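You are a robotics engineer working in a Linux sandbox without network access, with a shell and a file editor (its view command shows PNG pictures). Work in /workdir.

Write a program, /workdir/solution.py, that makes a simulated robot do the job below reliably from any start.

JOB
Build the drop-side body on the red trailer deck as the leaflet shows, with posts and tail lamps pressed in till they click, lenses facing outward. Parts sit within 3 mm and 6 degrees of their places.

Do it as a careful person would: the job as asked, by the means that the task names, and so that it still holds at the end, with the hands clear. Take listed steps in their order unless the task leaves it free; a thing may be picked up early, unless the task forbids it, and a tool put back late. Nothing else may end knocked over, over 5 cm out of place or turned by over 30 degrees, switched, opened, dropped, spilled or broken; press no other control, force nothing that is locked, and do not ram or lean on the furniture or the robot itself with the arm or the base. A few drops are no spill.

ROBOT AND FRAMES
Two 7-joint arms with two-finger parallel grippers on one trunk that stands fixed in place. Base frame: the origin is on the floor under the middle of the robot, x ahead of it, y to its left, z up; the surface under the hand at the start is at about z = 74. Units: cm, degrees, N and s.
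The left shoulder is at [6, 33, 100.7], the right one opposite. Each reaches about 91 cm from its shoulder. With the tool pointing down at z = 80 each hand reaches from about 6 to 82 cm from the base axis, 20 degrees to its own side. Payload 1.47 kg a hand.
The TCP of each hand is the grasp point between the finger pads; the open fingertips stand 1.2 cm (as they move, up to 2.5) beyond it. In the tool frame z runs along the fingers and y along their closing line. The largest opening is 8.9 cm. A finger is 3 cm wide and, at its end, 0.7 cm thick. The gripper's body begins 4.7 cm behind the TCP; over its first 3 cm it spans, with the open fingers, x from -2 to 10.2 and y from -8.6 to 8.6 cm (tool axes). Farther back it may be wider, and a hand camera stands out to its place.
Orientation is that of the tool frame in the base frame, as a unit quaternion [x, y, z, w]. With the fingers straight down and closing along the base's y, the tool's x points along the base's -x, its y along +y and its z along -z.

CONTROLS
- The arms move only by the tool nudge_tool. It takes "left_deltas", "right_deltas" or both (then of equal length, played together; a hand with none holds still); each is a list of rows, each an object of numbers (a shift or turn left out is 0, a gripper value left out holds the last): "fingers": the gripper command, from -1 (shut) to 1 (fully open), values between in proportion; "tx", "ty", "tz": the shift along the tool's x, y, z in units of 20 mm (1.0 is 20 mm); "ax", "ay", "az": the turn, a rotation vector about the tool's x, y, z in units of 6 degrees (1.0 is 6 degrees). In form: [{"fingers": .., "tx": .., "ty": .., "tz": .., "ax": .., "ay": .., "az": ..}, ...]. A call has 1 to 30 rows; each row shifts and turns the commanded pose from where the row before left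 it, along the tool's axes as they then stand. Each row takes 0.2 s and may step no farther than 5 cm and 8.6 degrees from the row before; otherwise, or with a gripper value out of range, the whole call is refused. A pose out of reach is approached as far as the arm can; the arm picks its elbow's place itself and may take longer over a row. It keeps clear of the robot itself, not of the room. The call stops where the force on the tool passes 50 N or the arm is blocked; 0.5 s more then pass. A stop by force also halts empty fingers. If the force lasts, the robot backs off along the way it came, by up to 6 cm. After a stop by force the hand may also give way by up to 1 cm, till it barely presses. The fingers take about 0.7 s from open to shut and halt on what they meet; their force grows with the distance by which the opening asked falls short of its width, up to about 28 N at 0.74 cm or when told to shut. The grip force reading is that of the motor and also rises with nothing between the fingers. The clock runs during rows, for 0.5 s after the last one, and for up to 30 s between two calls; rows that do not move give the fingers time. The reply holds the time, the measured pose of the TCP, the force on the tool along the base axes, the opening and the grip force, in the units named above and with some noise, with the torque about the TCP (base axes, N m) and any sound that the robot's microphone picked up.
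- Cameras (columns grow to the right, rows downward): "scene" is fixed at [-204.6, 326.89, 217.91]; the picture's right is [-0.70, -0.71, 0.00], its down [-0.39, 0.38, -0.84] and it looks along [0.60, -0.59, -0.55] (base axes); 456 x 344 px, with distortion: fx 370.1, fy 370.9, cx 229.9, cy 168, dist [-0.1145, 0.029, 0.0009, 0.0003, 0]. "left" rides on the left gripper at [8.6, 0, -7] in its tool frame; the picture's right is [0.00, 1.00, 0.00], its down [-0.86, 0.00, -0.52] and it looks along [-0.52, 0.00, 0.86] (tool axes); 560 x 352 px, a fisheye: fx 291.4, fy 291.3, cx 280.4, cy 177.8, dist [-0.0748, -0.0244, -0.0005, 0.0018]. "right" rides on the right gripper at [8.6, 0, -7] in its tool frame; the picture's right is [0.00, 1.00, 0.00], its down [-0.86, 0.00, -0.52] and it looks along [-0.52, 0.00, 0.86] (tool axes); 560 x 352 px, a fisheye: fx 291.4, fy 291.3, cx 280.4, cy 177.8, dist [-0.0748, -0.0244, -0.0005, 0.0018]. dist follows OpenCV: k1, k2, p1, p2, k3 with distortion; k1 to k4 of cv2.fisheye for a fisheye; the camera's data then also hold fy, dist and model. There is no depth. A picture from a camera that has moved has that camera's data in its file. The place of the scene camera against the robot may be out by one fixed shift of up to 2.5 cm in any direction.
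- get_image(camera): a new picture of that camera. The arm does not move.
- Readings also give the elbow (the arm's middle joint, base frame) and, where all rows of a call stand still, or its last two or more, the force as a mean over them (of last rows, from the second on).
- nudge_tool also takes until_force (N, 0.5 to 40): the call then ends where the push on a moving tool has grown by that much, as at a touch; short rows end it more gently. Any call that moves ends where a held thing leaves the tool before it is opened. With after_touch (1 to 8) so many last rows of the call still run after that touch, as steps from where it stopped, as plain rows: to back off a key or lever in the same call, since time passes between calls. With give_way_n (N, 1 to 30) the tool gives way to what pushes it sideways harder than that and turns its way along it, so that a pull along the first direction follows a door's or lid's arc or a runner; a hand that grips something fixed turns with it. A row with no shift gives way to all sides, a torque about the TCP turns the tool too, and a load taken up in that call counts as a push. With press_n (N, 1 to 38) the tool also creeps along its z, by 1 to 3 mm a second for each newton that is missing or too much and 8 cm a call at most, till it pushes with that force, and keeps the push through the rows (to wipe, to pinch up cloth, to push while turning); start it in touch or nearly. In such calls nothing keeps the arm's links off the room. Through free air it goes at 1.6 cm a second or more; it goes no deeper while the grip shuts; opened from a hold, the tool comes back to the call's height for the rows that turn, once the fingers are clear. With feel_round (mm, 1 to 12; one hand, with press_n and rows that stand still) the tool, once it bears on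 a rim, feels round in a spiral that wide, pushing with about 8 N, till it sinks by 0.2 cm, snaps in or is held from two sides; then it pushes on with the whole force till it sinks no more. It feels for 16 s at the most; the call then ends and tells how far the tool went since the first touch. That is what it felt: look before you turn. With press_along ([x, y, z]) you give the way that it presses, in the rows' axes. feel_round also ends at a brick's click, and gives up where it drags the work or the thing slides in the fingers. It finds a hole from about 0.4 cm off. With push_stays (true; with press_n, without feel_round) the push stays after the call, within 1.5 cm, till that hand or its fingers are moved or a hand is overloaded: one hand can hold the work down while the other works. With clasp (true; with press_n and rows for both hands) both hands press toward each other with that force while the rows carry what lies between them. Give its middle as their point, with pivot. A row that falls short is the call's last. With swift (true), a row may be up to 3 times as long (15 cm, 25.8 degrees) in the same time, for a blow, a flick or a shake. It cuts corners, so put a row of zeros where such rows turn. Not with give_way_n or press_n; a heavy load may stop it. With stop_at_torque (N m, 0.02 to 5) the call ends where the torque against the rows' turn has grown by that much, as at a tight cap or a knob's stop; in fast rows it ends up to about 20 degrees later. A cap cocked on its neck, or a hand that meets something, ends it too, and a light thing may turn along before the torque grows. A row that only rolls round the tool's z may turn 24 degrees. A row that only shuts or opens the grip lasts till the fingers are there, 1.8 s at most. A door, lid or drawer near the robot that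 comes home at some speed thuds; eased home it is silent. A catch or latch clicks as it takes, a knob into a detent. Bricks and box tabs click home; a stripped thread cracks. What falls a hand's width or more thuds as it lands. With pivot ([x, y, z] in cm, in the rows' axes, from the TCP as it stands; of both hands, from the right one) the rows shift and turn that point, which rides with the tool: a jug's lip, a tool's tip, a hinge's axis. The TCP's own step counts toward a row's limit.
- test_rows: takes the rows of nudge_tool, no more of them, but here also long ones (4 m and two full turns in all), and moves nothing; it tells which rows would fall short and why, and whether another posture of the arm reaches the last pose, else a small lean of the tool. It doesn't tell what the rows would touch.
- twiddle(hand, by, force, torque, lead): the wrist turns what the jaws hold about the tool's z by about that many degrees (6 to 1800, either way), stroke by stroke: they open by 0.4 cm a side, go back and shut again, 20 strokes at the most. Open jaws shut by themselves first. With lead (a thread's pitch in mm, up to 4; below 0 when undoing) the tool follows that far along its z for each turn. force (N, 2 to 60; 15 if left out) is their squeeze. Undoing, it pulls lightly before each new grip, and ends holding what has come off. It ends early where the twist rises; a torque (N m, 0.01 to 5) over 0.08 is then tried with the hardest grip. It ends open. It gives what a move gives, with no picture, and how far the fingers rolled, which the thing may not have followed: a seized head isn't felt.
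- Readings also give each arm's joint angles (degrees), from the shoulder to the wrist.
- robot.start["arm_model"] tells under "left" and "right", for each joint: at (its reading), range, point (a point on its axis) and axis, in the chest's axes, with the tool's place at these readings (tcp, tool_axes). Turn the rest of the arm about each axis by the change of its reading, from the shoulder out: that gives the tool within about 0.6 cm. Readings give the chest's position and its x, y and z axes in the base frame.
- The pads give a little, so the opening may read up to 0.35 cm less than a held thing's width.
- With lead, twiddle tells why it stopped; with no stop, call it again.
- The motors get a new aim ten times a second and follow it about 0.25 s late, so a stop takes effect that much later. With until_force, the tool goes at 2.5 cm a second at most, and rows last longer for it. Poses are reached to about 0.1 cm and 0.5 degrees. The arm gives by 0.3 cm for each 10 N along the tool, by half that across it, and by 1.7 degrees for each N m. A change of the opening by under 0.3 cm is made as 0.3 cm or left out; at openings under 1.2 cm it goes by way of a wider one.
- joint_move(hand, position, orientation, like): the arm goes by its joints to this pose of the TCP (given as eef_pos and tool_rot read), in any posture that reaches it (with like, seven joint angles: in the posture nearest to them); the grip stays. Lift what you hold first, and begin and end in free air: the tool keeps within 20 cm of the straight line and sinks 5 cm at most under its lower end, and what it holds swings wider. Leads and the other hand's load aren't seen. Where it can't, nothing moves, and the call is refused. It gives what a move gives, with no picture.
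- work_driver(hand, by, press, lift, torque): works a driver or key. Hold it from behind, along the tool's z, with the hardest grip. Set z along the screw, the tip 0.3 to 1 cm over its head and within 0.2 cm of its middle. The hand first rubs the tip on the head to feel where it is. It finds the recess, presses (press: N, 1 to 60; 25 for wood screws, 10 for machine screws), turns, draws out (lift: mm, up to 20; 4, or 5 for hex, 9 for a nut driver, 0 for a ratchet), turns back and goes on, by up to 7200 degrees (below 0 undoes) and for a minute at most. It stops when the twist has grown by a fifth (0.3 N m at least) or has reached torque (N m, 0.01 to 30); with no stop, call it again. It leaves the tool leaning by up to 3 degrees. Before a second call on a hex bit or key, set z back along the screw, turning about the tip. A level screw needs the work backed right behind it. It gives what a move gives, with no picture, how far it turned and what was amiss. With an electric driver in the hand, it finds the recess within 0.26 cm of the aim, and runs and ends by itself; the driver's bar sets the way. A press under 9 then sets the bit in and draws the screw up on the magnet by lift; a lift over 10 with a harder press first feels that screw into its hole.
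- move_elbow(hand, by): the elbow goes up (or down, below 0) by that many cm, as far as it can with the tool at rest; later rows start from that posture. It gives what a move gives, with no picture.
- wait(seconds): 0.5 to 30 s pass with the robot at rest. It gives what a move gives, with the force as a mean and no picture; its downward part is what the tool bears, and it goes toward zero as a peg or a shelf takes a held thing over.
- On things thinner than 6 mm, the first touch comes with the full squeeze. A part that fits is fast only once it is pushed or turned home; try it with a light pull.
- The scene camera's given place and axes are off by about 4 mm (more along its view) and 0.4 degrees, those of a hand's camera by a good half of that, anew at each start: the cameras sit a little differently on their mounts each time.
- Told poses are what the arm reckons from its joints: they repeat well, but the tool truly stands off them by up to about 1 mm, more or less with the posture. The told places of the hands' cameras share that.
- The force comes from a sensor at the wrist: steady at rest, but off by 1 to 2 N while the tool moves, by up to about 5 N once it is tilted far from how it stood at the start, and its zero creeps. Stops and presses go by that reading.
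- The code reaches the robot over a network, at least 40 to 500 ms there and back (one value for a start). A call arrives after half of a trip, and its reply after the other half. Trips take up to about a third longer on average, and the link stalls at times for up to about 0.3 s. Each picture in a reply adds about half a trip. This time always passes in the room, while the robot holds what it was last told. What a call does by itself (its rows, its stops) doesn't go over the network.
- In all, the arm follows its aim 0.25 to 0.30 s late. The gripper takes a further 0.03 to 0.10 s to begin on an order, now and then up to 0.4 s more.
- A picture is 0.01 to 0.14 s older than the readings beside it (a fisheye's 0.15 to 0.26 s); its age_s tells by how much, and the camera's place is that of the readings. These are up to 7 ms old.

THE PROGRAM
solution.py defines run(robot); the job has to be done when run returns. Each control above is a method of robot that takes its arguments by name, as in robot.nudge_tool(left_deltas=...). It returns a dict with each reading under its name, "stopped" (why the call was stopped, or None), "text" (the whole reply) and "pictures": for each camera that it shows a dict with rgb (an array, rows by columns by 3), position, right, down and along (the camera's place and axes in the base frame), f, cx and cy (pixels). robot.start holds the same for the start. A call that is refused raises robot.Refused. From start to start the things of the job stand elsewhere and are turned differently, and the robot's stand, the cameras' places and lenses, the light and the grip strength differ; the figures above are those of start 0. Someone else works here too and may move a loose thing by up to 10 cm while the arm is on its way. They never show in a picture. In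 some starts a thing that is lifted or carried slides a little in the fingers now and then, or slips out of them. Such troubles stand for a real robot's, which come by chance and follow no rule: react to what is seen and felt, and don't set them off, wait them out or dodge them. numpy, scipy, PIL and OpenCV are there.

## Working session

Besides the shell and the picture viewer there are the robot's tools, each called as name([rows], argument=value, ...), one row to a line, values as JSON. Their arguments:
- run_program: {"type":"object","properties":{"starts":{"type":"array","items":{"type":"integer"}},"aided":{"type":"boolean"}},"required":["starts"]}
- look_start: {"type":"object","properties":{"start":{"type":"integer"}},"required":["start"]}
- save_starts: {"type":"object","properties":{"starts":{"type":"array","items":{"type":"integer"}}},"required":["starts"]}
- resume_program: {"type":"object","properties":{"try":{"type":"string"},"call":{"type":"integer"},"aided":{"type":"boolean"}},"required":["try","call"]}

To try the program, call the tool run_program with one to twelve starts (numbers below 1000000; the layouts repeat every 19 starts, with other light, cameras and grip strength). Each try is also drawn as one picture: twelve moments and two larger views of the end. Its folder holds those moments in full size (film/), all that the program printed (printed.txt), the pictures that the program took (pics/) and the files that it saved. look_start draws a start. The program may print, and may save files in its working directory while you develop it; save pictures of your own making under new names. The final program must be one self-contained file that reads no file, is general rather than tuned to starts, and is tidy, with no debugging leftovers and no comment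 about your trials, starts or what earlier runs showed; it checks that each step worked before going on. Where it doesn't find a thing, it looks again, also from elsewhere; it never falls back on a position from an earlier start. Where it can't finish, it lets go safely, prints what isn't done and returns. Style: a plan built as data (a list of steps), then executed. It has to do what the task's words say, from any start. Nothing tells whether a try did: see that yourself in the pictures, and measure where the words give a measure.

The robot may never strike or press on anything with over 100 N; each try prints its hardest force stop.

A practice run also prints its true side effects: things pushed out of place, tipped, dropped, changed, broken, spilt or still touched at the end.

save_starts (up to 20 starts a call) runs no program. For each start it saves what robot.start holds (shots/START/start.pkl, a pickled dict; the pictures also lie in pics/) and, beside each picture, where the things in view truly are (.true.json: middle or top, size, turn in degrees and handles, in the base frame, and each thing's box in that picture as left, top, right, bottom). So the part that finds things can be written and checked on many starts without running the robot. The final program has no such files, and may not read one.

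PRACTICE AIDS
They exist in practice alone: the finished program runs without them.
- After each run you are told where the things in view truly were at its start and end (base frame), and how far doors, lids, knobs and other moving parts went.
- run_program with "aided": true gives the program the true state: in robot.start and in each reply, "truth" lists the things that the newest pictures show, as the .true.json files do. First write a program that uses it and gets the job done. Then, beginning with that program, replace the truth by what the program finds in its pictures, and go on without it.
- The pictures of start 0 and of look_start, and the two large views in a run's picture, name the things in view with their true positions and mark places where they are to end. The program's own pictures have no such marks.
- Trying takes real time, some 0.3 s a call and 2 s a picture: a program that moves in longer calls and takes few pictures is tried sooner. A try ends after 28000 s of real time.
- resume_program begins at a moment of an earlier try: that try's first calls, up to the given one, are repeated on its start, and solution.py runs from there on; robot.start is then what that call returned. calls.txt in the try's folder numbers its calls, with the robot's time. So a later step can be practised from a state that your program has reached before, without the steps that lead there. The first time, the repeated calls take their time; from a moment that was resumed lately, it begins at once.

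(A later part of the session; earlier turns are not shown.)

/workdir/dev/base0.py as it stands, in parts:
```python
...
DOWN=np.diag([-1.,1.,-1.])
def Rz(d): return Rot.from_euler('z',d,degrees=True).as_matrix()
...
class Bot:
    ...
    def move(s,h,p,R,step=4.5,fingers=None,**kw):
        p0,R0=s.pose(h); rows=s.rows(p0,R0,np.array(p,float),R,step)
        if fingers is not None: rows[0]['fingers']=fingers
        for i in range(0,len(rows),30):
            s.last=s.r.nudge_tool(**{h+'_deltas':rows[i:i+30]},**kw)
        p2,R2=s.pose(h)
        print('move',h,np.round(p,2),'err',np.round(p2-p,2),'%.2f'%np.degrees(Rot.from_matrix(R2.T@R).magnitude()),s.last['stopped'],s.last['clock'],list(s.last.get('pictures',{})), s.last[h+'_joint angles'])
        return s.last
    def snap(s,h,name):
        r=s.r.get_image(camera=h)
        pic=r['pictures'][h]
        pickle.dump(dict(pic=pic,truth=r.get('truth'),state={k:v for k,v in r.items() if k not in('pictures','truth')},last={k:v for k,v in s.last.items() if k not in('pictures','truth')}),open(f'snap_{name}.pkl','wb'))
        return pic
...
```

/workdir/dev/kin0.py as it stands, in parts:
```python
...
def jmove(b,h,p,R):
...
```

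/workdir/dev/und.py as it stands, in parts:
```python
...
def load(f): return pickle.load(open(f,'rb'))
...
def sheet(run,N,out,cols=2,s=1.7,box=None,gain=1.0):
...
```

View /workdir/v/a.png

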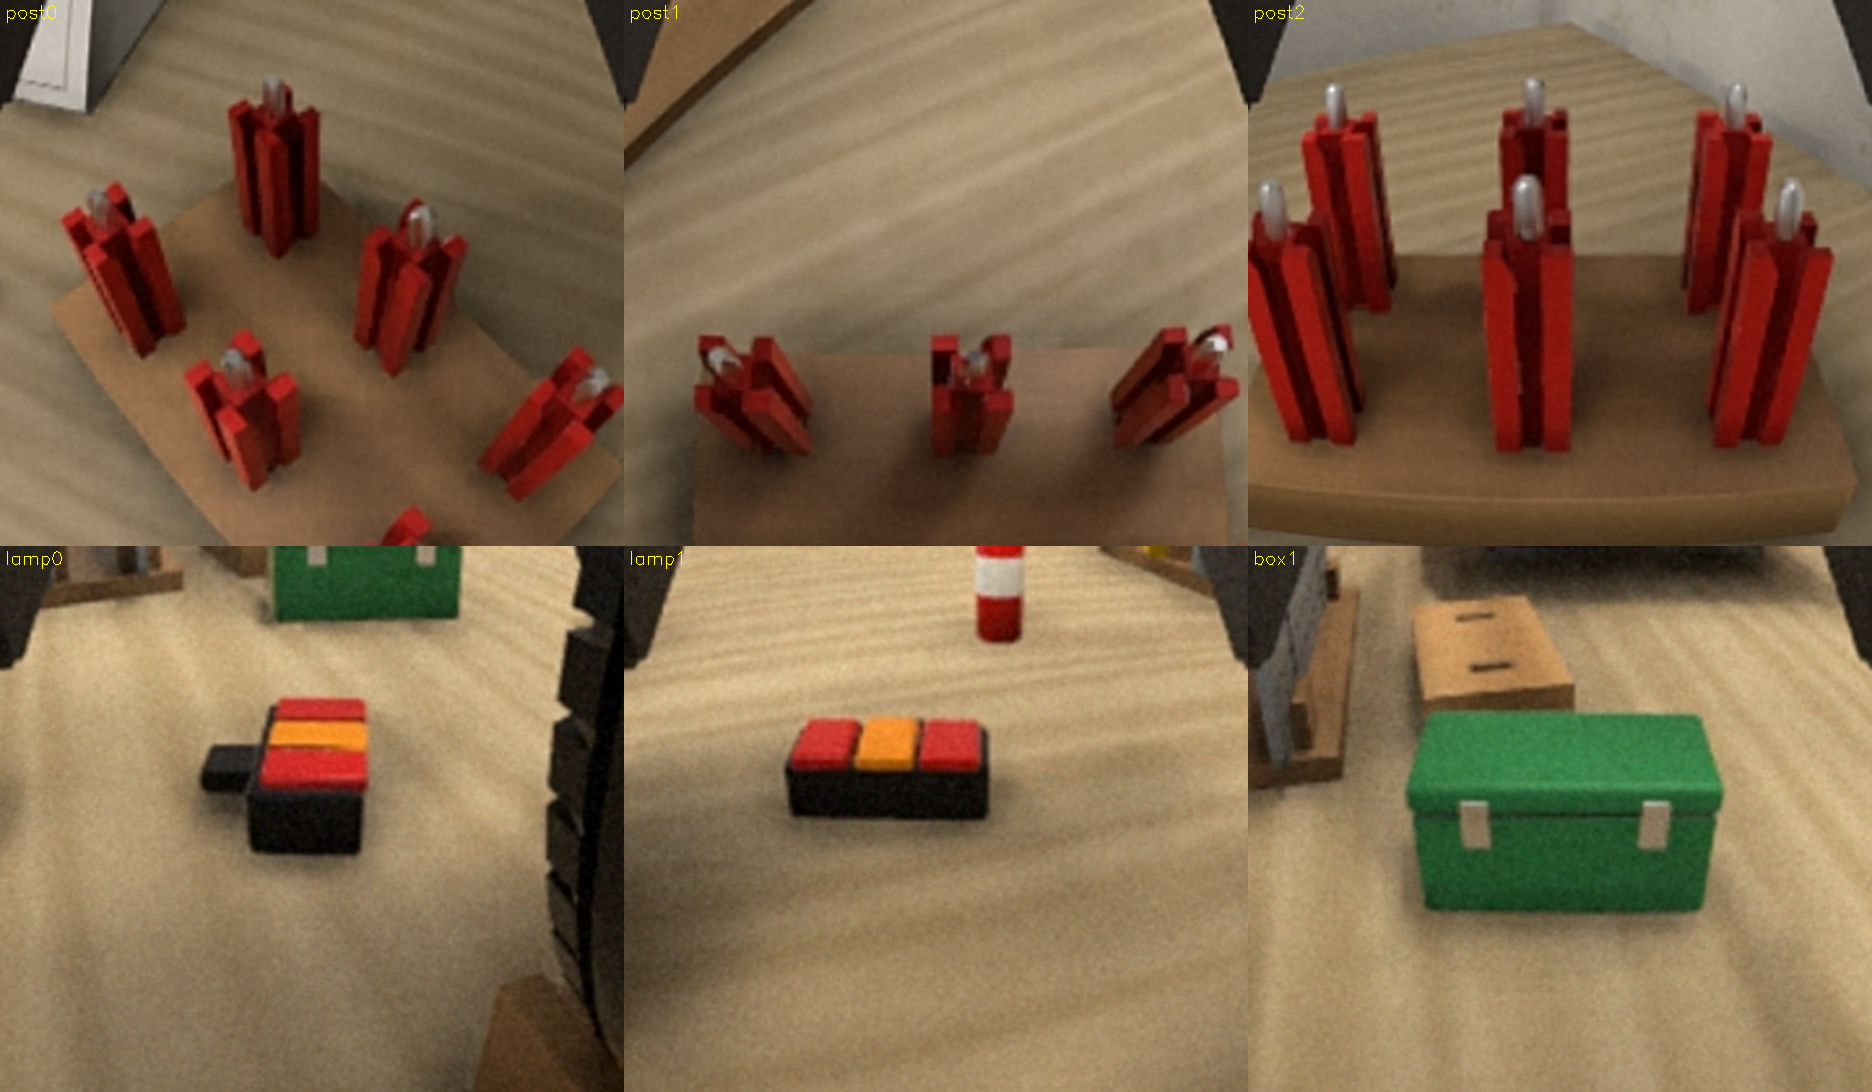

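View /workdir/v/b.png

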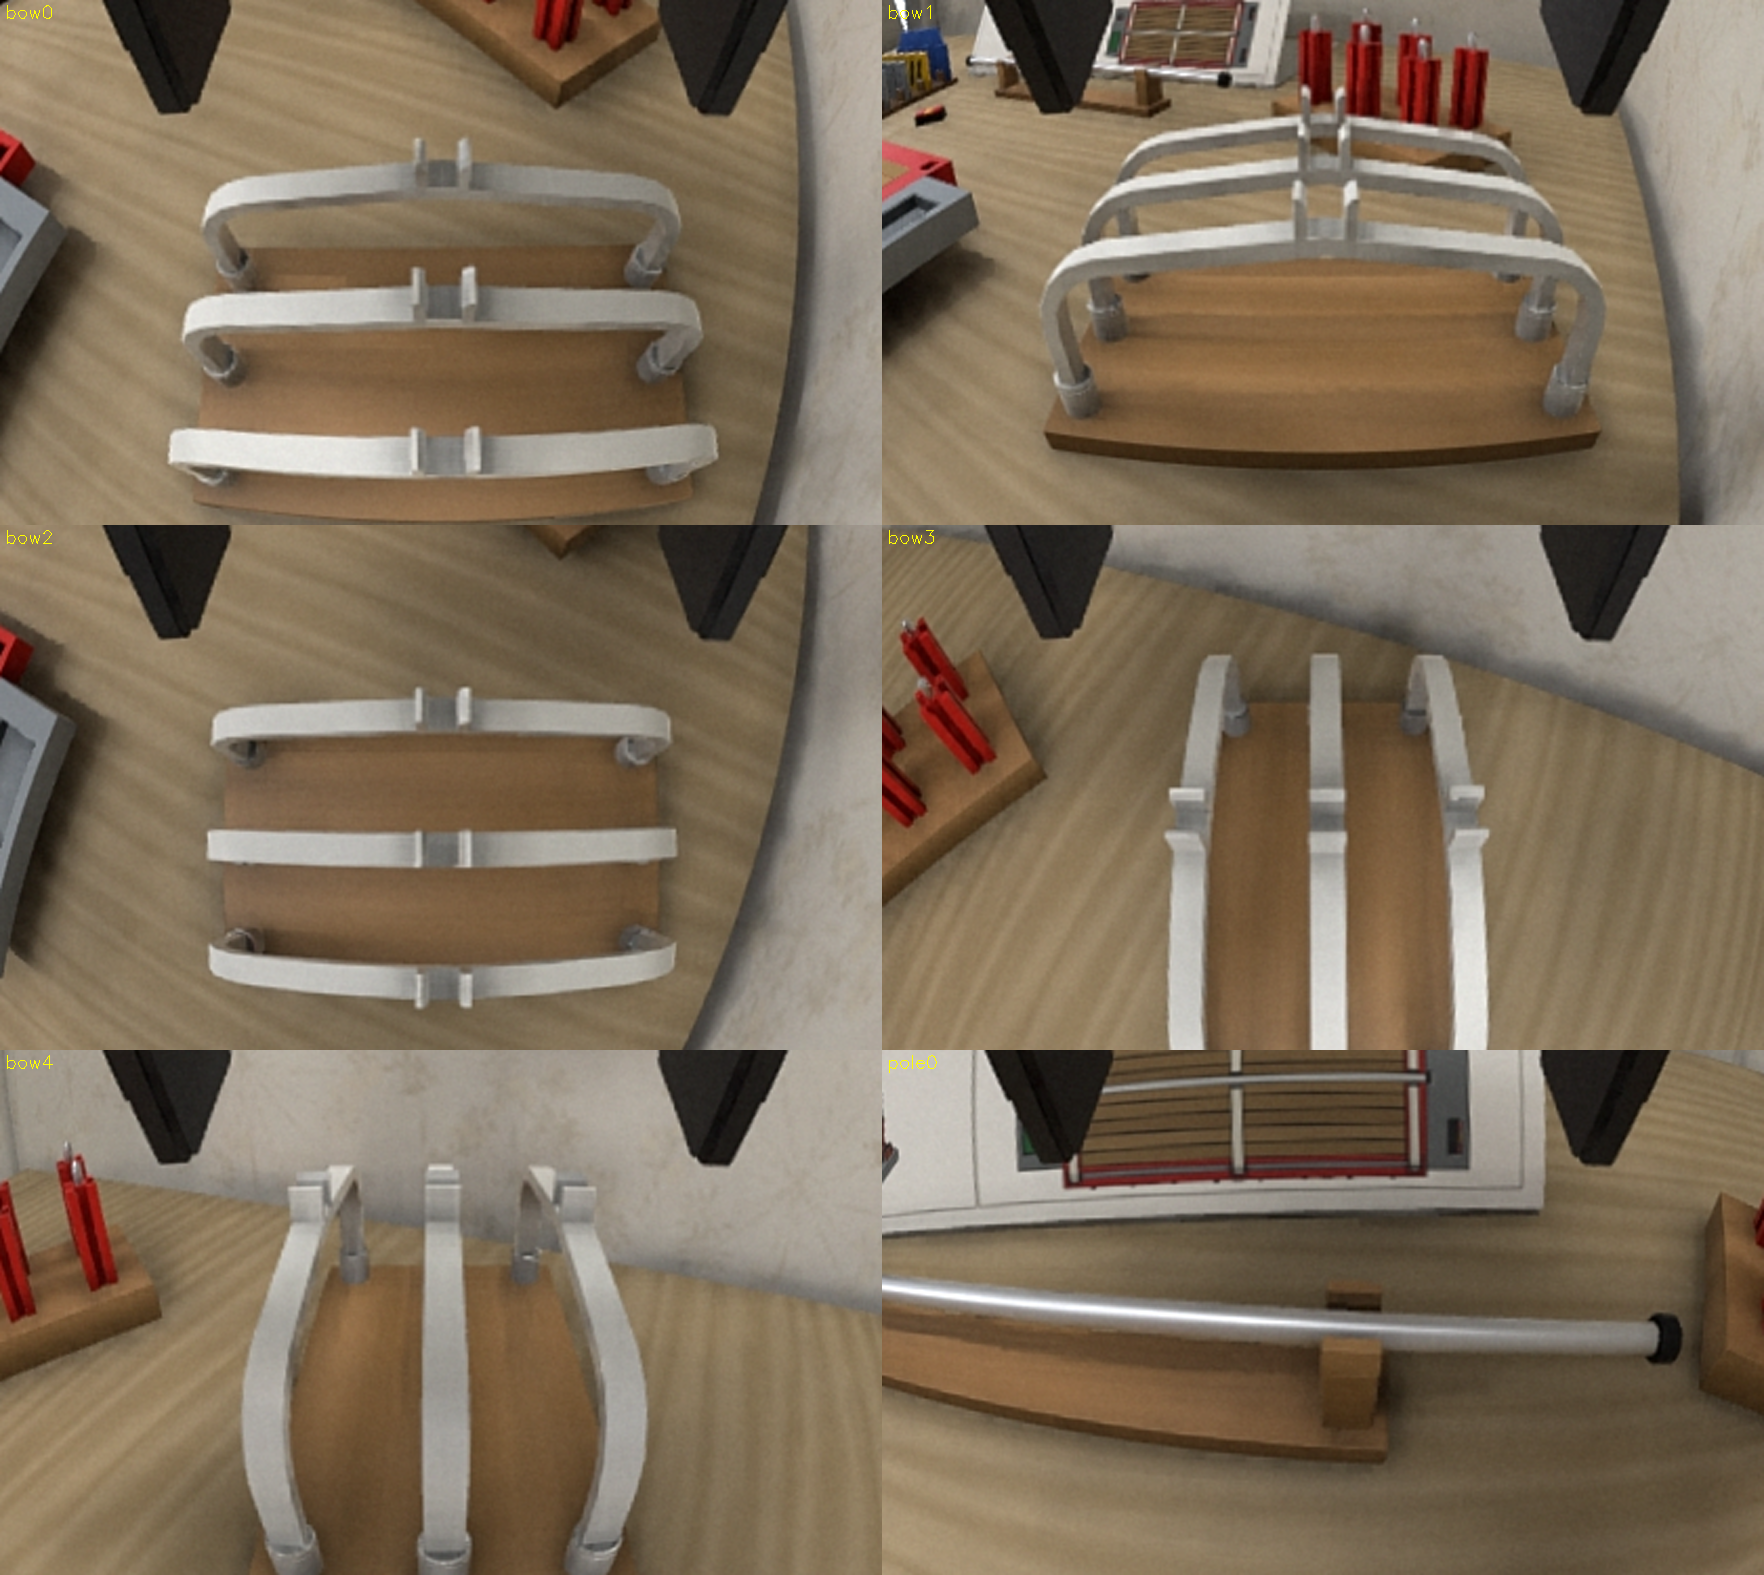

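```bash
cd /workdir; python3 - <<'E'
import sys; sys.path.insert(0,'dev')
from und import *
r='runs/005_start3'
sheet(r,['pan1','pan2','pan3','pan5'],'v/a.png',2,2.1,(70,30,490,280),1.3)
sheet(r,['rear0','rear2','front0','front2','side0','top0'],'v/b.png',2,1.7,(10,20,550,300),1.2)
E
```

```text
(no output)
```

View /workdir/v/a.png

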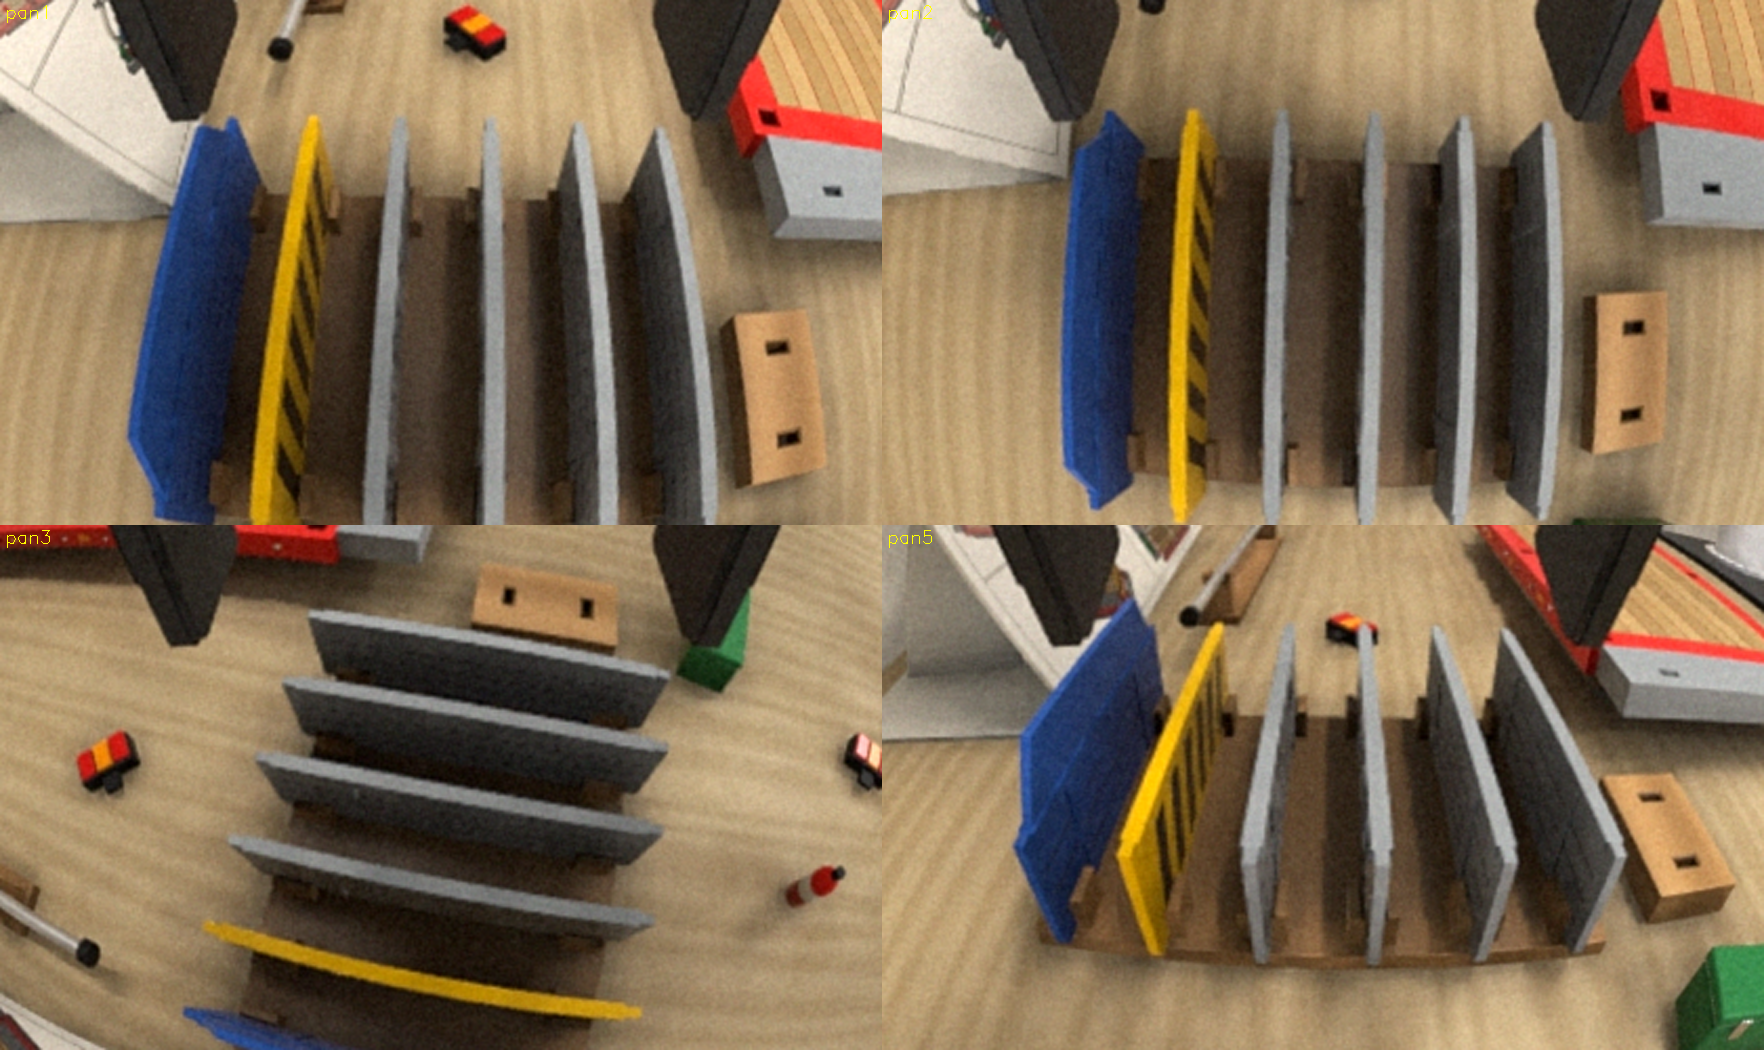

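View /workdir/v/b.png

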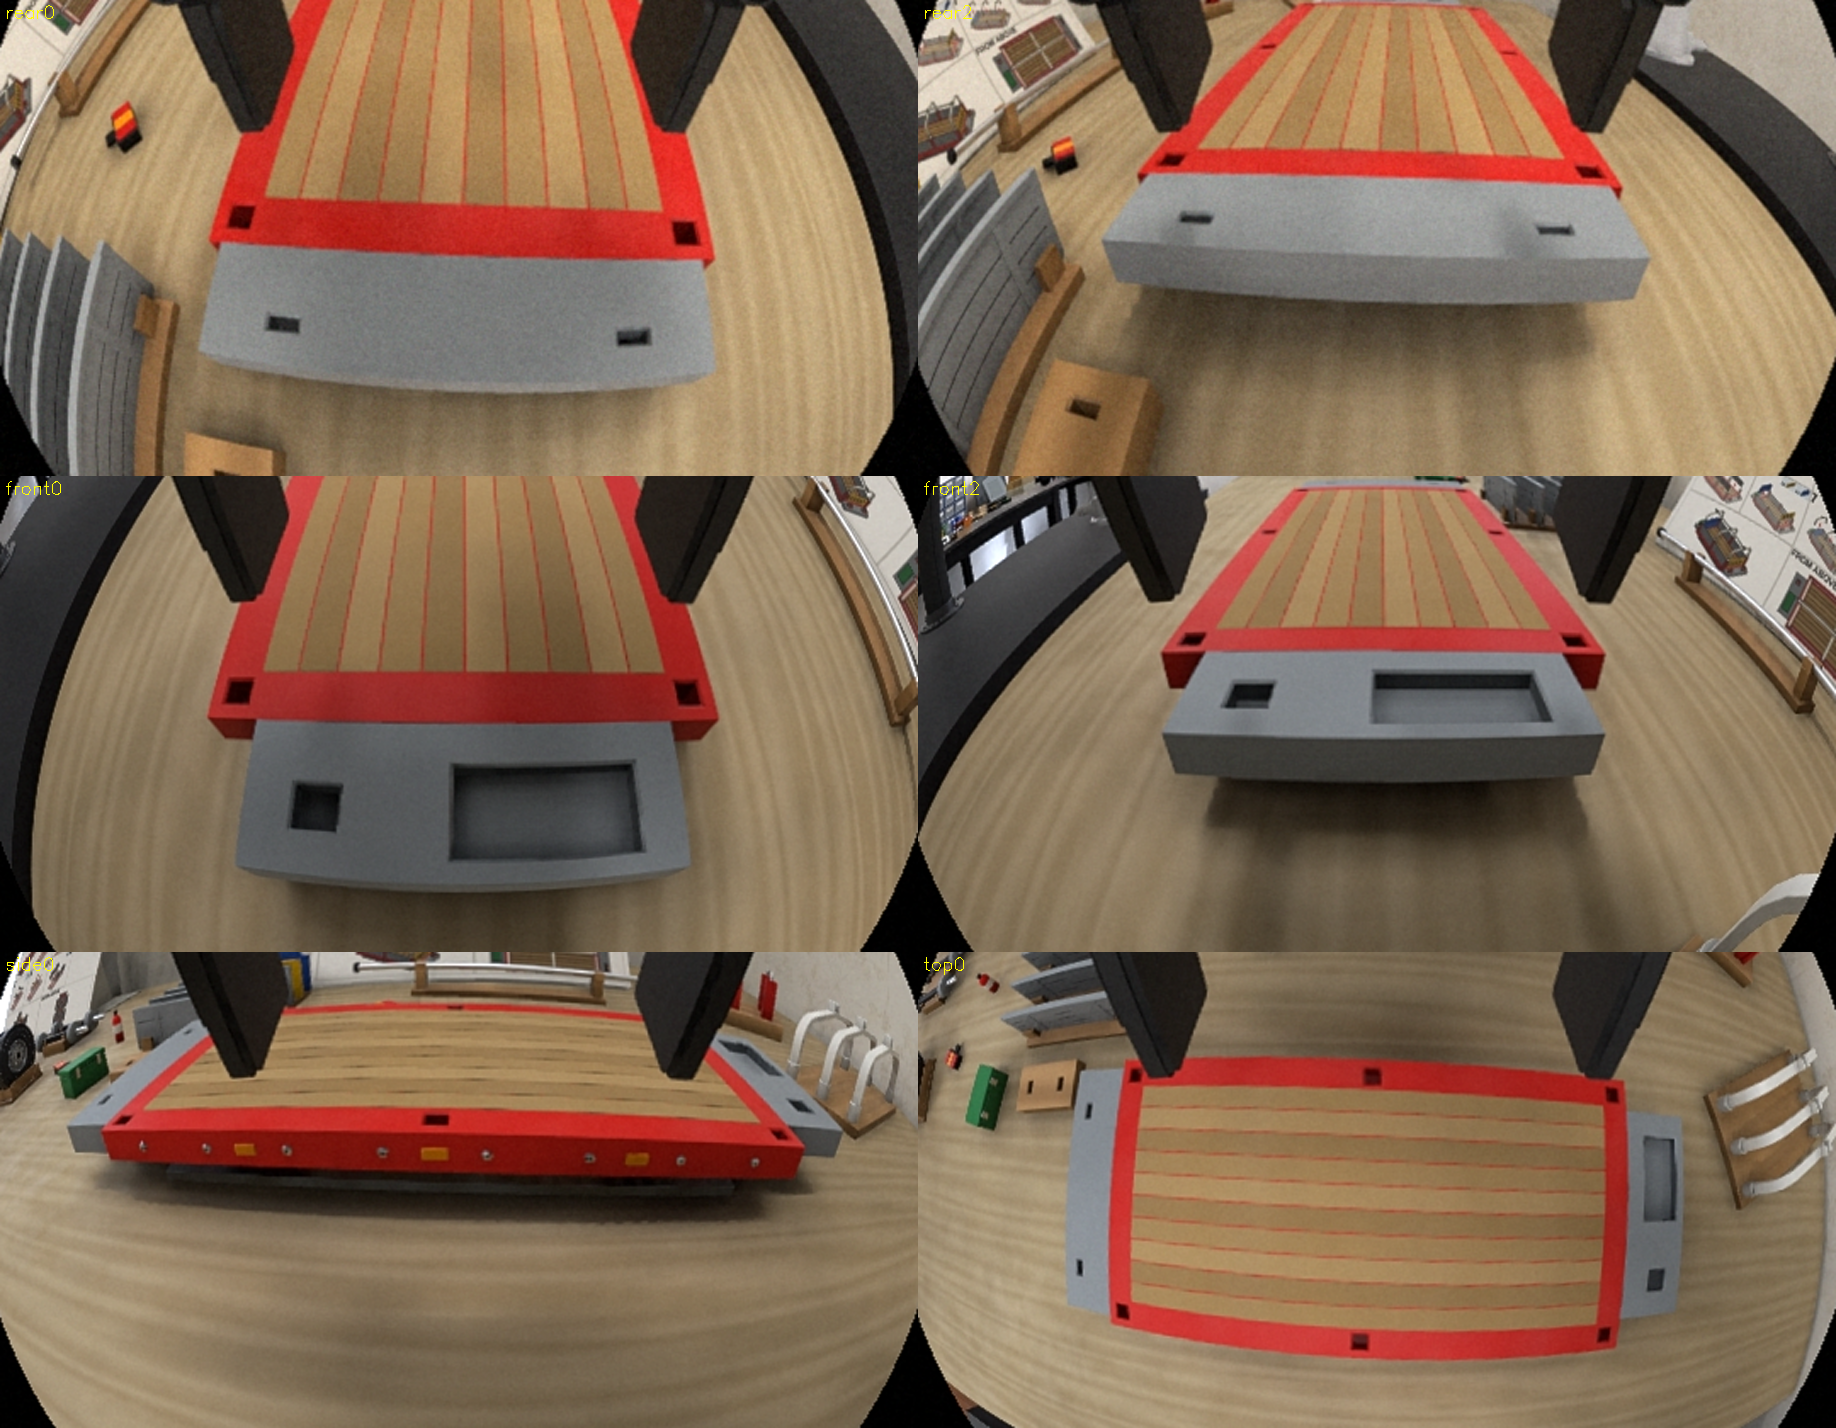

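```bash
cd /workdir; cat > dev/ex3.py <<'E'
def run(robot):
    b=Bot(robot); seen={}
    def tr(h,name):
        b.snap(h,name); d=pickle.load(open(f'snap_{name}.pkl','rb'))
        for t in d['truth']:
            k=(t['name'],tuple(t['centre']),t['yaw'],t['tilt'])
            if k not in seen: seen[k]=1; print('  T',t)
    def push(h,p,R,d,F,name):
        jmove(b,h,[p[0],p[1],92],R); b.move(h,p,R,fingers=-1)
        b.move(h,np.array(p)+d,R,step=0.2,until_force=F)
        print(b.last[h+'_wrist_force'],b.last['stopped'],[k for k in b.last if 'sound' in k])
        tr(h,name)
        b.move(h,p,R); b.move(h,[p[0],p[1],92],R); tr(h,name+'b')
    tr('left','a'); tr('right','b')
    jmove(b,'right',[35,-45,106],DOWN)
    push('left',[49,21,77.3],Rz(-90)@DOWN,np.array([0,0,0.0])+[1e-3,0,0],8,'nop') if 0 else None
    push('left',[45.5,15,82],Rz(-90)@DOWN,np.array([0,0,-2.8]),25,'ledge')
    push('left',[33,0,79],Rz(-90)@DOWN,np.array([3.5,0,0]),12,'deck')
    push('left',[54.2,31,77],Rz(-90)@DOWN,np.array([0,-4.5,0]),8,'block') if 0 else None
    jmove(b,'left',[35,45,108],DOWN)
    push('right',[66,-35.4,77.3],Rz(-29)@DOWN,np.array([3.5,-1.9,0]),12,'postblock')
    push('right',[70,-10.6,77.3],Rz(-90)@DOWN,np.array([3.5,0,0]),6,'rest') if 0 else None
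    push('right',[43.5,-47.3,76.9],Rz(21)@DOWN,np.array([2.8,1.1,0]),12,'bowrack')
    print(b.last['text'][-300:])
E
cat dev/base0.py dev/kin0.py dev/ex3.py > solution.py; python3 - <<'E'
import json
for s in range(19):
    print([t['foot_top_z'] for t in json.load(open(f'/workdir/shots/{s}/pics/000_right.true.json'))['things'] if t['name']=='trailer deck'],end=' ')
E
```

```text
[[74.0, 78.6]] [[74.0, 78.6]] [[74.0, 78.6]] [[74.0, 78.6]] [[74.0, 78.6]] [[74.0, 78.6]] [[74.0, 78.6]] [[74.0, 78.6]] [[74.0, 78.6]] [[74.0, 78.6]] [[74.0, 78.6]] [[74.0, 78.6]] [[74.0, 78.6]] [[74.0, 78.6]] [[74.0, 78.6]] [[74.0, 78.6]] [[74.0, 78.6]] [[74.0, 78.6]] [[74.0, 78.6]] 
```

run_program(starts=[3], aided=true)

```text
start 3: the program ran to its end; ended at 66 s after 32 calls; force stops 0; side effects: none; picture: runs/006_start3/film.png
truly, at the start (base frame, cm): trailer deck middle [44.8, -4.8, 76.3], turned 88.0 degrees; side panel middle [59.8, 20.6, 77.1], turned -91.0 degrees; side panel middle [63.1, 20.5, 77.1], turned -91.0 degrees; side panel middle [66.4, 20.4, 77.1], turned -91.0 degrees; side panel middle [69.7, 20.4, 77.1], turned -91.0 degrees; striped tailgate middle [73.0, 20.3, 77.1], turned -91.0 degrees; headboard middle [76.3, 20.2, 78.2], turned -91.0 degrees; roof bow middle [48.6, -45.3, 79.0], turned -69.0 degrees; roof bow middle [52.3, -43.8, 79.0], turned -69.0 degrees; roof bow middle [56.0, -42.3, 79.0], turned -69.0 degrees; ridge pole middle [74.5, -10.6, 77.4], turned -94.0 degrees; model toolbox middle [53.8, 32.2, 75.5], turned -103.0 degrees; model fire extinguisher middle [67.1, 37.3, 76.1], turned -157.0 degrees; body post middle [74.6, -34.6, 78.5], turned -119.0 degrees; body post middle [78.8, -37.0, 78.5], turned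 -119.0 degrees; body post middle [72.2, -38.9, 78.5], turned -119.0 degrees
truly, at the end (base frame, cm): trailer deck middle [44.8, -4.8, 76.3], turned 88.0 degrees; side panel middle [59.8, 20.6, 77.1], turned -91.0 degrees; side panel middle [63.1, 20.5, 77.1], turned -91.0 degrees; side panel middle [66.4, 20.4, 77.1], turned -91.0 degrees; side panel middle [69.7, 20.4, 77.1], turned -91.0 degrees; striped tailgate middle [73.0, 20.3, 77.1], turned -91.0 degrees; headboard middle [76.3, 20.2, 78.2], turned -91.0 degrees; roof bow middle [48.9, -45.1, 79.0], turned -69.0 degrees; roof bow middle [52.6, -43.7, 79.0], turned -69.0 degrees; roof bow middle [56.3, -42.2, 79.0], turned -68.0 degrees; ridge pole middle [74.5, -10.6, 77.4], turned -94.0 degrees; model toolbox middle [53.8, 32.2, 75.5], turned -103.0 degrees; model fire extinguisher middle [67.1, 37.3, 76.1], turned -157.0 degrees; body post middle [74.9, -34.9, 78.5], turned -118.0 degrees; body post middle [79.1, -37.2, 78.5], turned -119.0 degrees; body post middle [72.6, -39.1, 78.5], turned -119.0 degrees
': [79.1, -37.2, 78.5], 'size': [1.6, 1.6, 7.6], 'yaw': -119.0, 'tilt': 0, 'foot_top_z': [74.7, 82.3]}
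  T {'name': 'body post', 'centre': [72.6, -39.1, 78.5], 'size': [1.6, 1.6, 7.6], 'yaw': -119.0, 'tilt': 0, 'foot_top_z': [74.7, 82.3]}
  T {'name': 'body post', 'centre': [76.8, -41.4, 78.5], 'size': [1.6, 1.6, 7.6], 'yaw': -119.0, 'tilt': 0, 'foot_top_z': [74.7, 82.3]}
  T {'name': 'body post', 'centre': [70.3, -43.2, 78.5], 'size': [1.6, 1.6, 7.6], 'yaw': -119.0, 'tilt': 0, 'foot_top_z': [74.7, 82.3]}
  T {'name': 'body post', 'centre': [74.5, -45.6, 78.5], 'size': [1.6, 1.6, 7.6], 'yaw': -119.0, 'tilt': 0, 'foot_top_z': [74.7, 82.3]}
  T {'name': 'post block', 'centre': [74.7, -40.2, 75.0], 'size': [14.4, 9.0, 2.0], 'yaw': -119.0, 'tilt': 0, 'foot_top_z': [74.0, 76.0]}
move right [ 66.  -35.4  77.3] err [ 0.1  -0.06 -0.01] 0.33 None 48.5 [] [-2.9, 39.1, 0.5, 94.8, 0.0, 46.2, -153.6]
move right [ 66.  -35.4  92. ] err [-0.04  0.04  0.09] 0.12 None 50.2 [] [-3.6, 27.4, 1.7, 87.6, -0.8, 65.0, -152.8]
  T {'name': 'body post', 'centre': [74.9, -34.9, 78.5], 'size': [1.6, 1.6, 7.6], 'yaw': -118.0, 'tilt': 0, 'foot_top_z': [74.7, 82.3]}
jmove right [ 43.5 -47.3  92. ] err [-0.02 -0.04 -0.01] 0.42 None 7.0 s [-21. -10.   0. 136.  -0.  54. 138.] [ 5. -0. -5.  0. -1. -0.  0.]
move right [ 43.5 -47.3  76.9] err [-0.1   0.09  0.04] 0.38 None 58.7 [] [-20.5, 9.8, -0.2, 143.3, -0.3, 27.3, 138.7]
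move right [ 46.3 -46.2  76.9] err [-0.03 -0.12  0.03] 0.44 None 62.6 [] [-18.5, 13.2, 0.3, 138.3, -0.5, 28.8, 141.4]
[-1.1, -0.5, -0.2] None []
  T {'name': 'roof bow', 'centre': [48.9, -45.1, 79.0], 'size': [17.4, 1.4, 8.0], 'yaw': -69.0, 'tilt': 0, 'foot_top_z': [75.0, 83.0]}
  T {'name': 'roof bow', 'centre': [52.6, -43.7, 79.0], 'size': [17.4, 1.4, 8.0], 'yaw': -69.0, 'tilt': 0, 'foot_top_z': [75.0, 83.0]}
  T {'name': 'roof bow', 'centre': [56.3, -42.2, 79.0], 'size': [17.4, 1.4, 8.0], 'yaw': -68.0, 'tilt': 0, 'foot_top_z': [75.0, 83.0]}
move right [ 43.5 -47.3  76.9] err [ 0.12  0.02 -0.01] 0.45 None 63.8 [] [-20.6, 10.0, -0.3, 143.2, 0.8, 26.7, 137.1]
move right [ 43.5 -47.3  92. ] err [-0.16 -0.01  0.02] 0.49 None 65.3 [] [-20.1, -10.2, -0.8, 136.1, -0.5, 53.8, 138.7]
_width: 0.0
right_grip_force: 23.0
right_joint angles: [-20.1, -10.2, -0.8, 136.1, -0.5, 53.8, 138.7]
right_elbow: [5.88, -33.1, 130.5]
right joints allow a turn about the tool's z of: [40.0, -320.0]
chest position: [0.0, -0.02, 100.71]
chest axes: [[1.0, 0.0, 0.0], [0.0, 1.0, 0.0], [0.0, 0.0, 1.0]]
```

```bash
cd /workdir; grep -v -E "side panel|roof bow|body post|headboard|tailgate" runs/006_start3/printed.txt | cut -c1-190 | sed "s/'foot_top_z'/z/; s/'centre'://; s/'name'://" | head -52
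```

```text
  T { 'trailer deck',  [44.8, -4.8, 76.3], 'size': [43.4, 18.2, 4.6], 'yaw': 88.0, 'tilt': 0, z: [74.0, 78.6]}
  T { 'ridge pole',  [74.5, -10.6, 77.4], 'size': [35.6, 1.2, 1.2], 'yaw': -94.0, 'tilt': 11, z: [76.7, 78.1]}
  T { 'model toolbox',  [53.8, 32.2, 75.5], 'size': [2.9, 5.7, 3.1], 'yaw': -103.0, 'tilt': 0, z: [74.0, 77.1]}
  T { 'model fire extinguisher',  [67.1, 37.3, 76.1], 'size': [1.4, 1.4, 4.3], 'yaw': -157.0, 'tilt': 0, z: [74.0, 78.3]}
jmove right [ 35 -45 106] err [-0.04  0.04 -0.01] 0.34 None 7.3 s [-22. -32.   0. 131.   0.  81. 158.] [-3. -0.  2. -0.  1.  0. -1.]
jmove left [45.5 15.  92. ] err [-0.02  0.07 -0.02] 0.23 None 5.9 s [ 25.  -4.   0. 129.  -0.  54. 114.] [ 8. -0. -8.  0. -1. -0.  0.]
move left [45.5 15.  82. ] err [-0.04 -0.08 -0.04] 0.49 None 14.7 [] [31.6, 7.3, -7.0, 135.1, 1.4, 37.9, 113.8]
move left [45.5 15.  79.2] err [ 0.02 -0.06  1.95] 0.23 stopped in row 11 (left hand): the force on the tool changed by as much as was asked; the commanded pose now lies on the row's line, a
[0.4, 0.5, 0.2] stopped in row 11 (left hand): the force on the tool changed by as much as was asked; the commanded pose now lies on the row's line, as far along as the tool got []
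  T { 'tail lamp',  [66.7, 3.1, 74.6], 'size': [1.3, 3.4, 2.7], 'yaw': 40.0, 'tilt': 90, z: [74.0, 75.3]}
move left [45.5 15.  82. ] err [-0.03  0.05 -0.09] 0.57 None 18.9 [] [31.3, 7.0, -6.9, 135.9, 1.8, 36.8, 112.7]
move left [45.5 15.  92. ] err [-0.02  0.01  0.07] 0.23 None 20.3 [] [31.1, -3.6, -6.4, 129.0, -0.8, 54.7, 115.3]
jmove left [33  0 92] err [0.03 0.07 0.05] 0.26 None 2.5 s [ 51.  -5.   0. 131.  -0.  54. 141.] [-9. -0.  8.  0.  1. -0. -1.]
move left [33  0 79] err [-0.04  0.01 -0.02] 0.11 None 24.8 [] [41.9, 10.3, 8.7, 137.8, -2.9, 32.2, 142.9]
move left [36.5  0.  79. ] err [-1.86  0.03 -0.03] 0.56 stopped in row 13 (left hand): the force on the tool changed by as much as was asked; the commanded pose now lies on the row's line, a
[-0.9, 0.6, 0.4] stopped in row 13 (left hand): the force on the tool changed by as much as was asked; the commanded pose now lies on the row's line, as far along as the tool got []
move left [33  0 79] err [ 0.04 -0.08 -0.03] 0.20 None 29.3 [] [41.9, 10.3, 8.6, 137.8, -2.9, 31.9, 143.1]
move left [33  0 92] err [0.   0.05 0.  ] 0.30 None 30.6 [] [40.9, -5.3, 9.6, 130.9, 1.1, 54.1, 140.0]
jmove left [ 35  45 108] err [ 0.04 -0.08 -0.01] 0.26 None 3.2 s [-22. -32.   0. 128.  -0.  84. 158.] [-1.  0.  1. -0.  1.  0. -1.]
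jmove right [ 66.  -35.4  92. ] err [ 0.03 -0.02 -0.02] 0.17 None 6.9 s [  -2.   27.    0.   88.   -0.   65. -153.] [-1.  0.  1. -0. -1.  0.  0.]
move right [ 66.  -35.4  77.3] err [-0.01  0.    0.02] 0.12 None 42.4 [] [-3.9, 38.7, 1.9, 95.4, -1.8, 45.8, -152.2]
move right [ 69.5 -37.3  77.3] err [-0.06  0.09  0.03] 0.12 None 47.1 [] [-5.4, 45.2, 2.0, 83.9, -1.9, 50.8, -153.8]
[-1.5, 1.2, 0.6] None []
  T { 'post block',  [74.7, -40.2, 75.0], 'size': [14.4, 9.0, 2.0], 'yaw': -119.0, 'tilt': 0, z: [74.0, 76.0]}
move right [ 66.  -35.4  77.3] err [ 0.1  -0.06 -0.01] 0.33 None 48.5 [] [-2.9, 39.1, 0.5, 94.8, 0.0, 46.2, -153.6]
move right [ 66.  -35.4  92. ] err [-0.04  0.04  0.09] 0.12 None 50.2 [] [-3.6, 27.4, 1.7, 87.6, -0.8, 65.0, -152.8]
jmove right [ 43.5 -47.3  92. ] err [-0.02 -0.04 -0.01] 0.42 None 7.0 s [-21. -10.   0. 136.  -0.  54. 138.] [ 5. -0. -5.  0. -1. -0.  0.]
move right [ 43.5 -47.3  76.9] err [-0.1   0.09  0.04] 0.38 None 58.7 [] [-20.5, 9.8, -0.2, 143.3, -0.3, 27.3, 138.7]
move right [ 46.3 -46.2  76.9] err [-0.03 -0.12  0.03] 0.44 None 62.6 [] [-18.5, 13.2, 0.3, 138.3, -0.5, 28.8, 141.4]
[-1.1, -0.5, -0.2] None []
move right [ 43.5 -47.3  76.9] err [ 0.12  0.02 -0.01] 0.45 None 63.8 [] [-20.6, 10.0, -0.3, 143.2, 0.8, 26.7, 137.1]
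move right [ 43.5 -47.3  92. ] err [-0.16 -0.01  0.02] 0.49 None 65.3 [] [-20.1, -10.2, -0.8, 136.1, -0.5, 53.8, 138.7]
_width: 0.0
right_grip_force: 23.0
right_joint angles: [-20.1, -10.2, -0.8, 136.1, -0.5, 53.8, 138.7]
right_elbow: [5.88, -33.1, 130.5]
right joints allow a turn about the tool's z of: [40.0, -320.0]
chest position: [0.0, -0.02, 100.71]
chest axes: [[1.0, 0.0, 0.0], [0.0, 1.0, 0.0], [0.0, 0.0, 1.0]]
```

```bash
cd /workdir; cat > dev/ex3.py <<'E'
def run(robot):
    b=Bot(robot); seen={}
    def tr(h,name):
        b.snap(h,name); d=pickle.load(open(f'snap_{name}.pkl','rb'))
        for t in d['truth']:
            k=(t['name'],tuple(t['centre']),t['yaw'],t['tilt'])
            if k not in seen: seen[k]=1; print('  T',*t.values())
    def push(h,p,R,d,F,name):
        jmove(b,h,[p[0],p[1],92],R); b.move(h,p,R,fingers=-1)
        b.move(h,np.array(p)+d,R,step=0.2,until_force=F)
        print('F',b.last[h+'_wrist_force'],b.last['stopped'],[k for k in b.last if 'sound' in k])
        tr(h,name)
        b.move(h,p,R); b.move(h,[p[0],p[1],92],R); tr(h,name+'b')
    tr('left','a'); tr('right','b')
    jmove(b,'right',[35,-45,106],DOWN)
    h='left'
    R=Rz(-90)@DOWN
    jmove(b,h,[50,15,92],R); b.move(h,[50,15,81.3],R,fingers=-1)
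    b.last=robot.nudge_tool(left_deltas=[{}]*15,press_n=36,push_stays=True); print('F',b.last['text'][:400]); tr(h,'press')
    b.move(h,[50,15,92],R)
    push('left',[33,8,79],R,np.array([3.5,0,0]),38,'deck')
    push('left',[68,9,76.9],Rz(180)@DOWN,np.array([0,3.5,0]),15,'comb')
    push('left',[52,30.0,77],Rz(-90)@DOWN,np.array([0,-2,0]),15,'block') if 0 else None
    jmove(b,h,[54,24,84],Rz(0)@DOWN); tr(h,'blk')
    jmove(b,h,[35,45,104],Rz(0)@DOWN)
    h='right'
    jmove(b,h,[70,-10,92],Rz(0)@DOWN); tr(h,'rest')
    jmove(b,h,[50,-45,90],Rz(0)@DOWN); tr(h,'rack')
    jmove(b,h,[35,-35,90],Rz(180)@DOWN); tr(h,'back')
    jmove(b,h,[35,-35,100],Rz(-90)@DOWN); tr(h,'wall')
E
cat dev/base0.py dev/kin0.py dev/ex3.py > solution.py
```

```text
(no output)
```

run_program(starts=[3], aided=true)

```text
start 3: the program ran to its end; ended at 79 s after 33 calls; force stops 0; side effects: none; picture: runs/007_start3/film.png
truly, at the start (base frame, cm): trailer deck middle [44.8, -4.8, 76.3], turned 88.0 degrees; side panel middle [59.8, 20.6, 77.1], turned -91.0 degrees; side panel middle [63.1, 20.5, 77.1], turned -91.0 degrees; side panel middle [66.4, 20.4, 77.1], turned -91.0 degrees; side panel middle [69.7, 20.4, 77.1], turned -91.0 degrees; striped tailgate middle [73.0, 20.3, 77.1], turned -91.0 degrees; headboard middle [76.3, 20.2, 78.2], turned -91.0 degrees; roof bow middle [48.6, -45.3, 79.0], turned -69.0 degrees; roof bow middle [52.3, -43.8, 79.0], turned -69.0 degrees; roof bow middle [56.0, -42.3, 79.0], turned -69.0 degrees; ridge pole middle [74.5, -10.6, 77.4], turned -94.0 degrees; model toolbox middle [53.8, 32.2, 75.5], turned -103.0 degrees; model fire extinguisher middle [67.1, 37.3, 76.1], turned -157.0 degrees; body post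 middle [74.6, -34.6, 78.5], turned -119.0 degrees; body post middle [78.8, -37.0, 78.5], turned -119.0 degrees; body post middle [72.2, -38.9, 78.5], turned -119.0 degrees
truly, at the end (base frame, cm): trailer deck middle [45.3, -4.8, 76.3], turned 86.0 degrees; side panel middle [59.8, 20.6, 77.1], turned -91.0 degrees; side panel middle [63.1, 20.5, 77.1], turned -91.0 degrees; side panel middle [66.4, 20.4, 77.1], turned -91.0 degrees; side panel middle [69.7, 21.1, 77.1], turned -91.0 degrees; striped tailgate middle [73.0, 20.3, 77.1], turned -91.0 degrees; headboard middle [76.3, 20.2, 78.2], turned -91.0 degrees; roof bow middle [48.6, -45.3, 79.0], turned -69.0 degrees; roof bow middle [52.3, -43.8, 79.0], turned -69.0 degrees; roof bow middle [56.0, -42.3, 79.0], turned -69.0 degrees; ridge pole middle [74.5, -10.6, 77.4], turned -94.0 degrees; model toolbox middle [53.8, 32.2, 75.5], turned -103.0 degrees; model fire extinguisher middle [67.1, 37.3, 76.1], turned -157.0 degrees; body post middle [74.6, -34.6, 78.5], turned -119.0 degrees; body post middle [78.8, -37.0, 78.5], turned -119.0 degrees; body post middle [72.2, -38.9, 78.5], turned -119.0 degrees
  T body post [69.9, -43.1, 78.5] [1.6, 1.6, 7.6] -119.0 0 [74.7, 82.3]
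  T tail lamp [66.7, 3.1, 74.6] [1.3, 3.4, 2.7] 40.0 90 [74.0, 75.3]
move left [50 15 92] err [-0.03  0.02 -1.77] 0.23 None 19.9 [] [23.3, 5.3, -1.1, 121.7, 0.2, 53.0, 111.8]
jmove left [33  8 92] err [0.14 0.01 0.08] 0.30 None 2.1 s [ 43. -16.   0. 142.  -0.  54. 133.] [-0.  0.  0. -0.  0.  0. -1.]
move left [33  8 79] err [-0.08 -0.03 -0.15] 0.40 None 24.1 [] [41.2, 1.3, 1.8, 150.0, -0.7, 28.8, 133.9]
move left [36.5  8.  79. ] err [-0.66  0.17  0.05] 0.79 None 28.4 [] [39.1, 4.6, 0.6, 145.2, 0.0, 30.8, 129.1]
F [-14.6, 3.3, 4.9] None []
  T trailer deck [45.3, -4.8, 76.3] [43.4, 18.2, 4.6] 86.0 0 [74.0, 78.6]
move left [33  8 79] err [ 0.7  -0.17  0.02] 0.75 None 29.6 [] [40.5, 1.9, 1.7, 149.1, 0.0, 28.5, 132.6]
move left [33  8 92] err [-0.07  0.03  0.03] 0.00 None 30.9 [] [39.8, -16.5, 2.9, 141.9, 1.0, 54.5, 132.0]
jmove left [68  9 92] err [-0.03 -0.03  0.11] 0.11 None 3.3 s [21. 43.  0. 63. -0. 74. 21.] [-1.  0.  2. -0. -1.  0.  0.]
move left [68.   9.  76.9] err [ 0.07  0.06 -0.15] 0.16 None 35.9 [] [20.2, 52.2, 1.4, 72.4, -1.4, 55.6, 21.8]
move left [68.  12.5 76.9] err [ 0.02 -0.01  0.09] 0.41 None 40.2 [] [17.3, 49.0, 1.3, 77.9, -1.0, 52.7, 18.8]
F [0.2, -0.3, -0.1] None []
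  T side panel [66.4, 20.4, 77.1] [15.1, 0.6, 4.6] -91.0 1 [74.8, 79.4]
  T side panel [69.7, 21.1, 77.1] [15.1, 0.6, 4.6] -91.0 0 [74.8, 79.4]
move left [68.   9.  76.9] err [0.08 0.12 0.08] 0.00 None 42.2 [] [20.1, 52.0, 1.4, 72.5, -1.4, 55.7, 21.8]
move left [68  9 92] err [-0.07  0.04 -0.22] 0.16 None 43.7 [] [20.2, 43.0, 1.6, 63.1, -1.1, 74.1, 21.7]
jmove left [54 24 84] err [-0.03  0.06 -0.02] 0.16 None 5.7 s [  11.   13.    0.  123.   -0.   44. -169.] [-2. -0.  2.  0. -1. -0.  1.]
jmove left [ 35  45 104] err [-0.02 -0.04 -0.04] 0.26 None 7.5 s [-22. -32.   0. 135.  -0.  78. 158.] [-2. -0.  2.  0.  1. -0. -1.]
jmove right [ 70 -10  92] err [0.01 0.06 0.05] 0.16 None 7.1 s [  20.   48.    0.   54.   -0.   78. -160.] [-1. -0.  2.  0. -2.  0.  1.]
  T body post [76.4, -41.2, 78.5] [1.6, 1.6, 7.6] -119.0 0 [74.7, 82.3]
jmove right [ 50 -45  90] err [0. 0. 0.] 0.26 None 7.6 s [-15.   2.   0. 126.  -0.  52. 165.] [ 6. -0. -6.  0.  0. -0. -0.]
jmove right [ 35 -35  90] err [-0.03  0.05 -0.01] 0.41 None 4.4 s [ -4. -32.   0. 157.   0.  54.  -4.] [ 1. -0. -0.  0. -0. -0.  0.]
jmove right [ 35 -35 100] err [ 0.01  0.02 -0.02] 0.30 None 3.0 s [ -4. -37.   0. 144.   0.  73. -94.] [-0. -0.  0.  0.  0. -0.  0.]
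```

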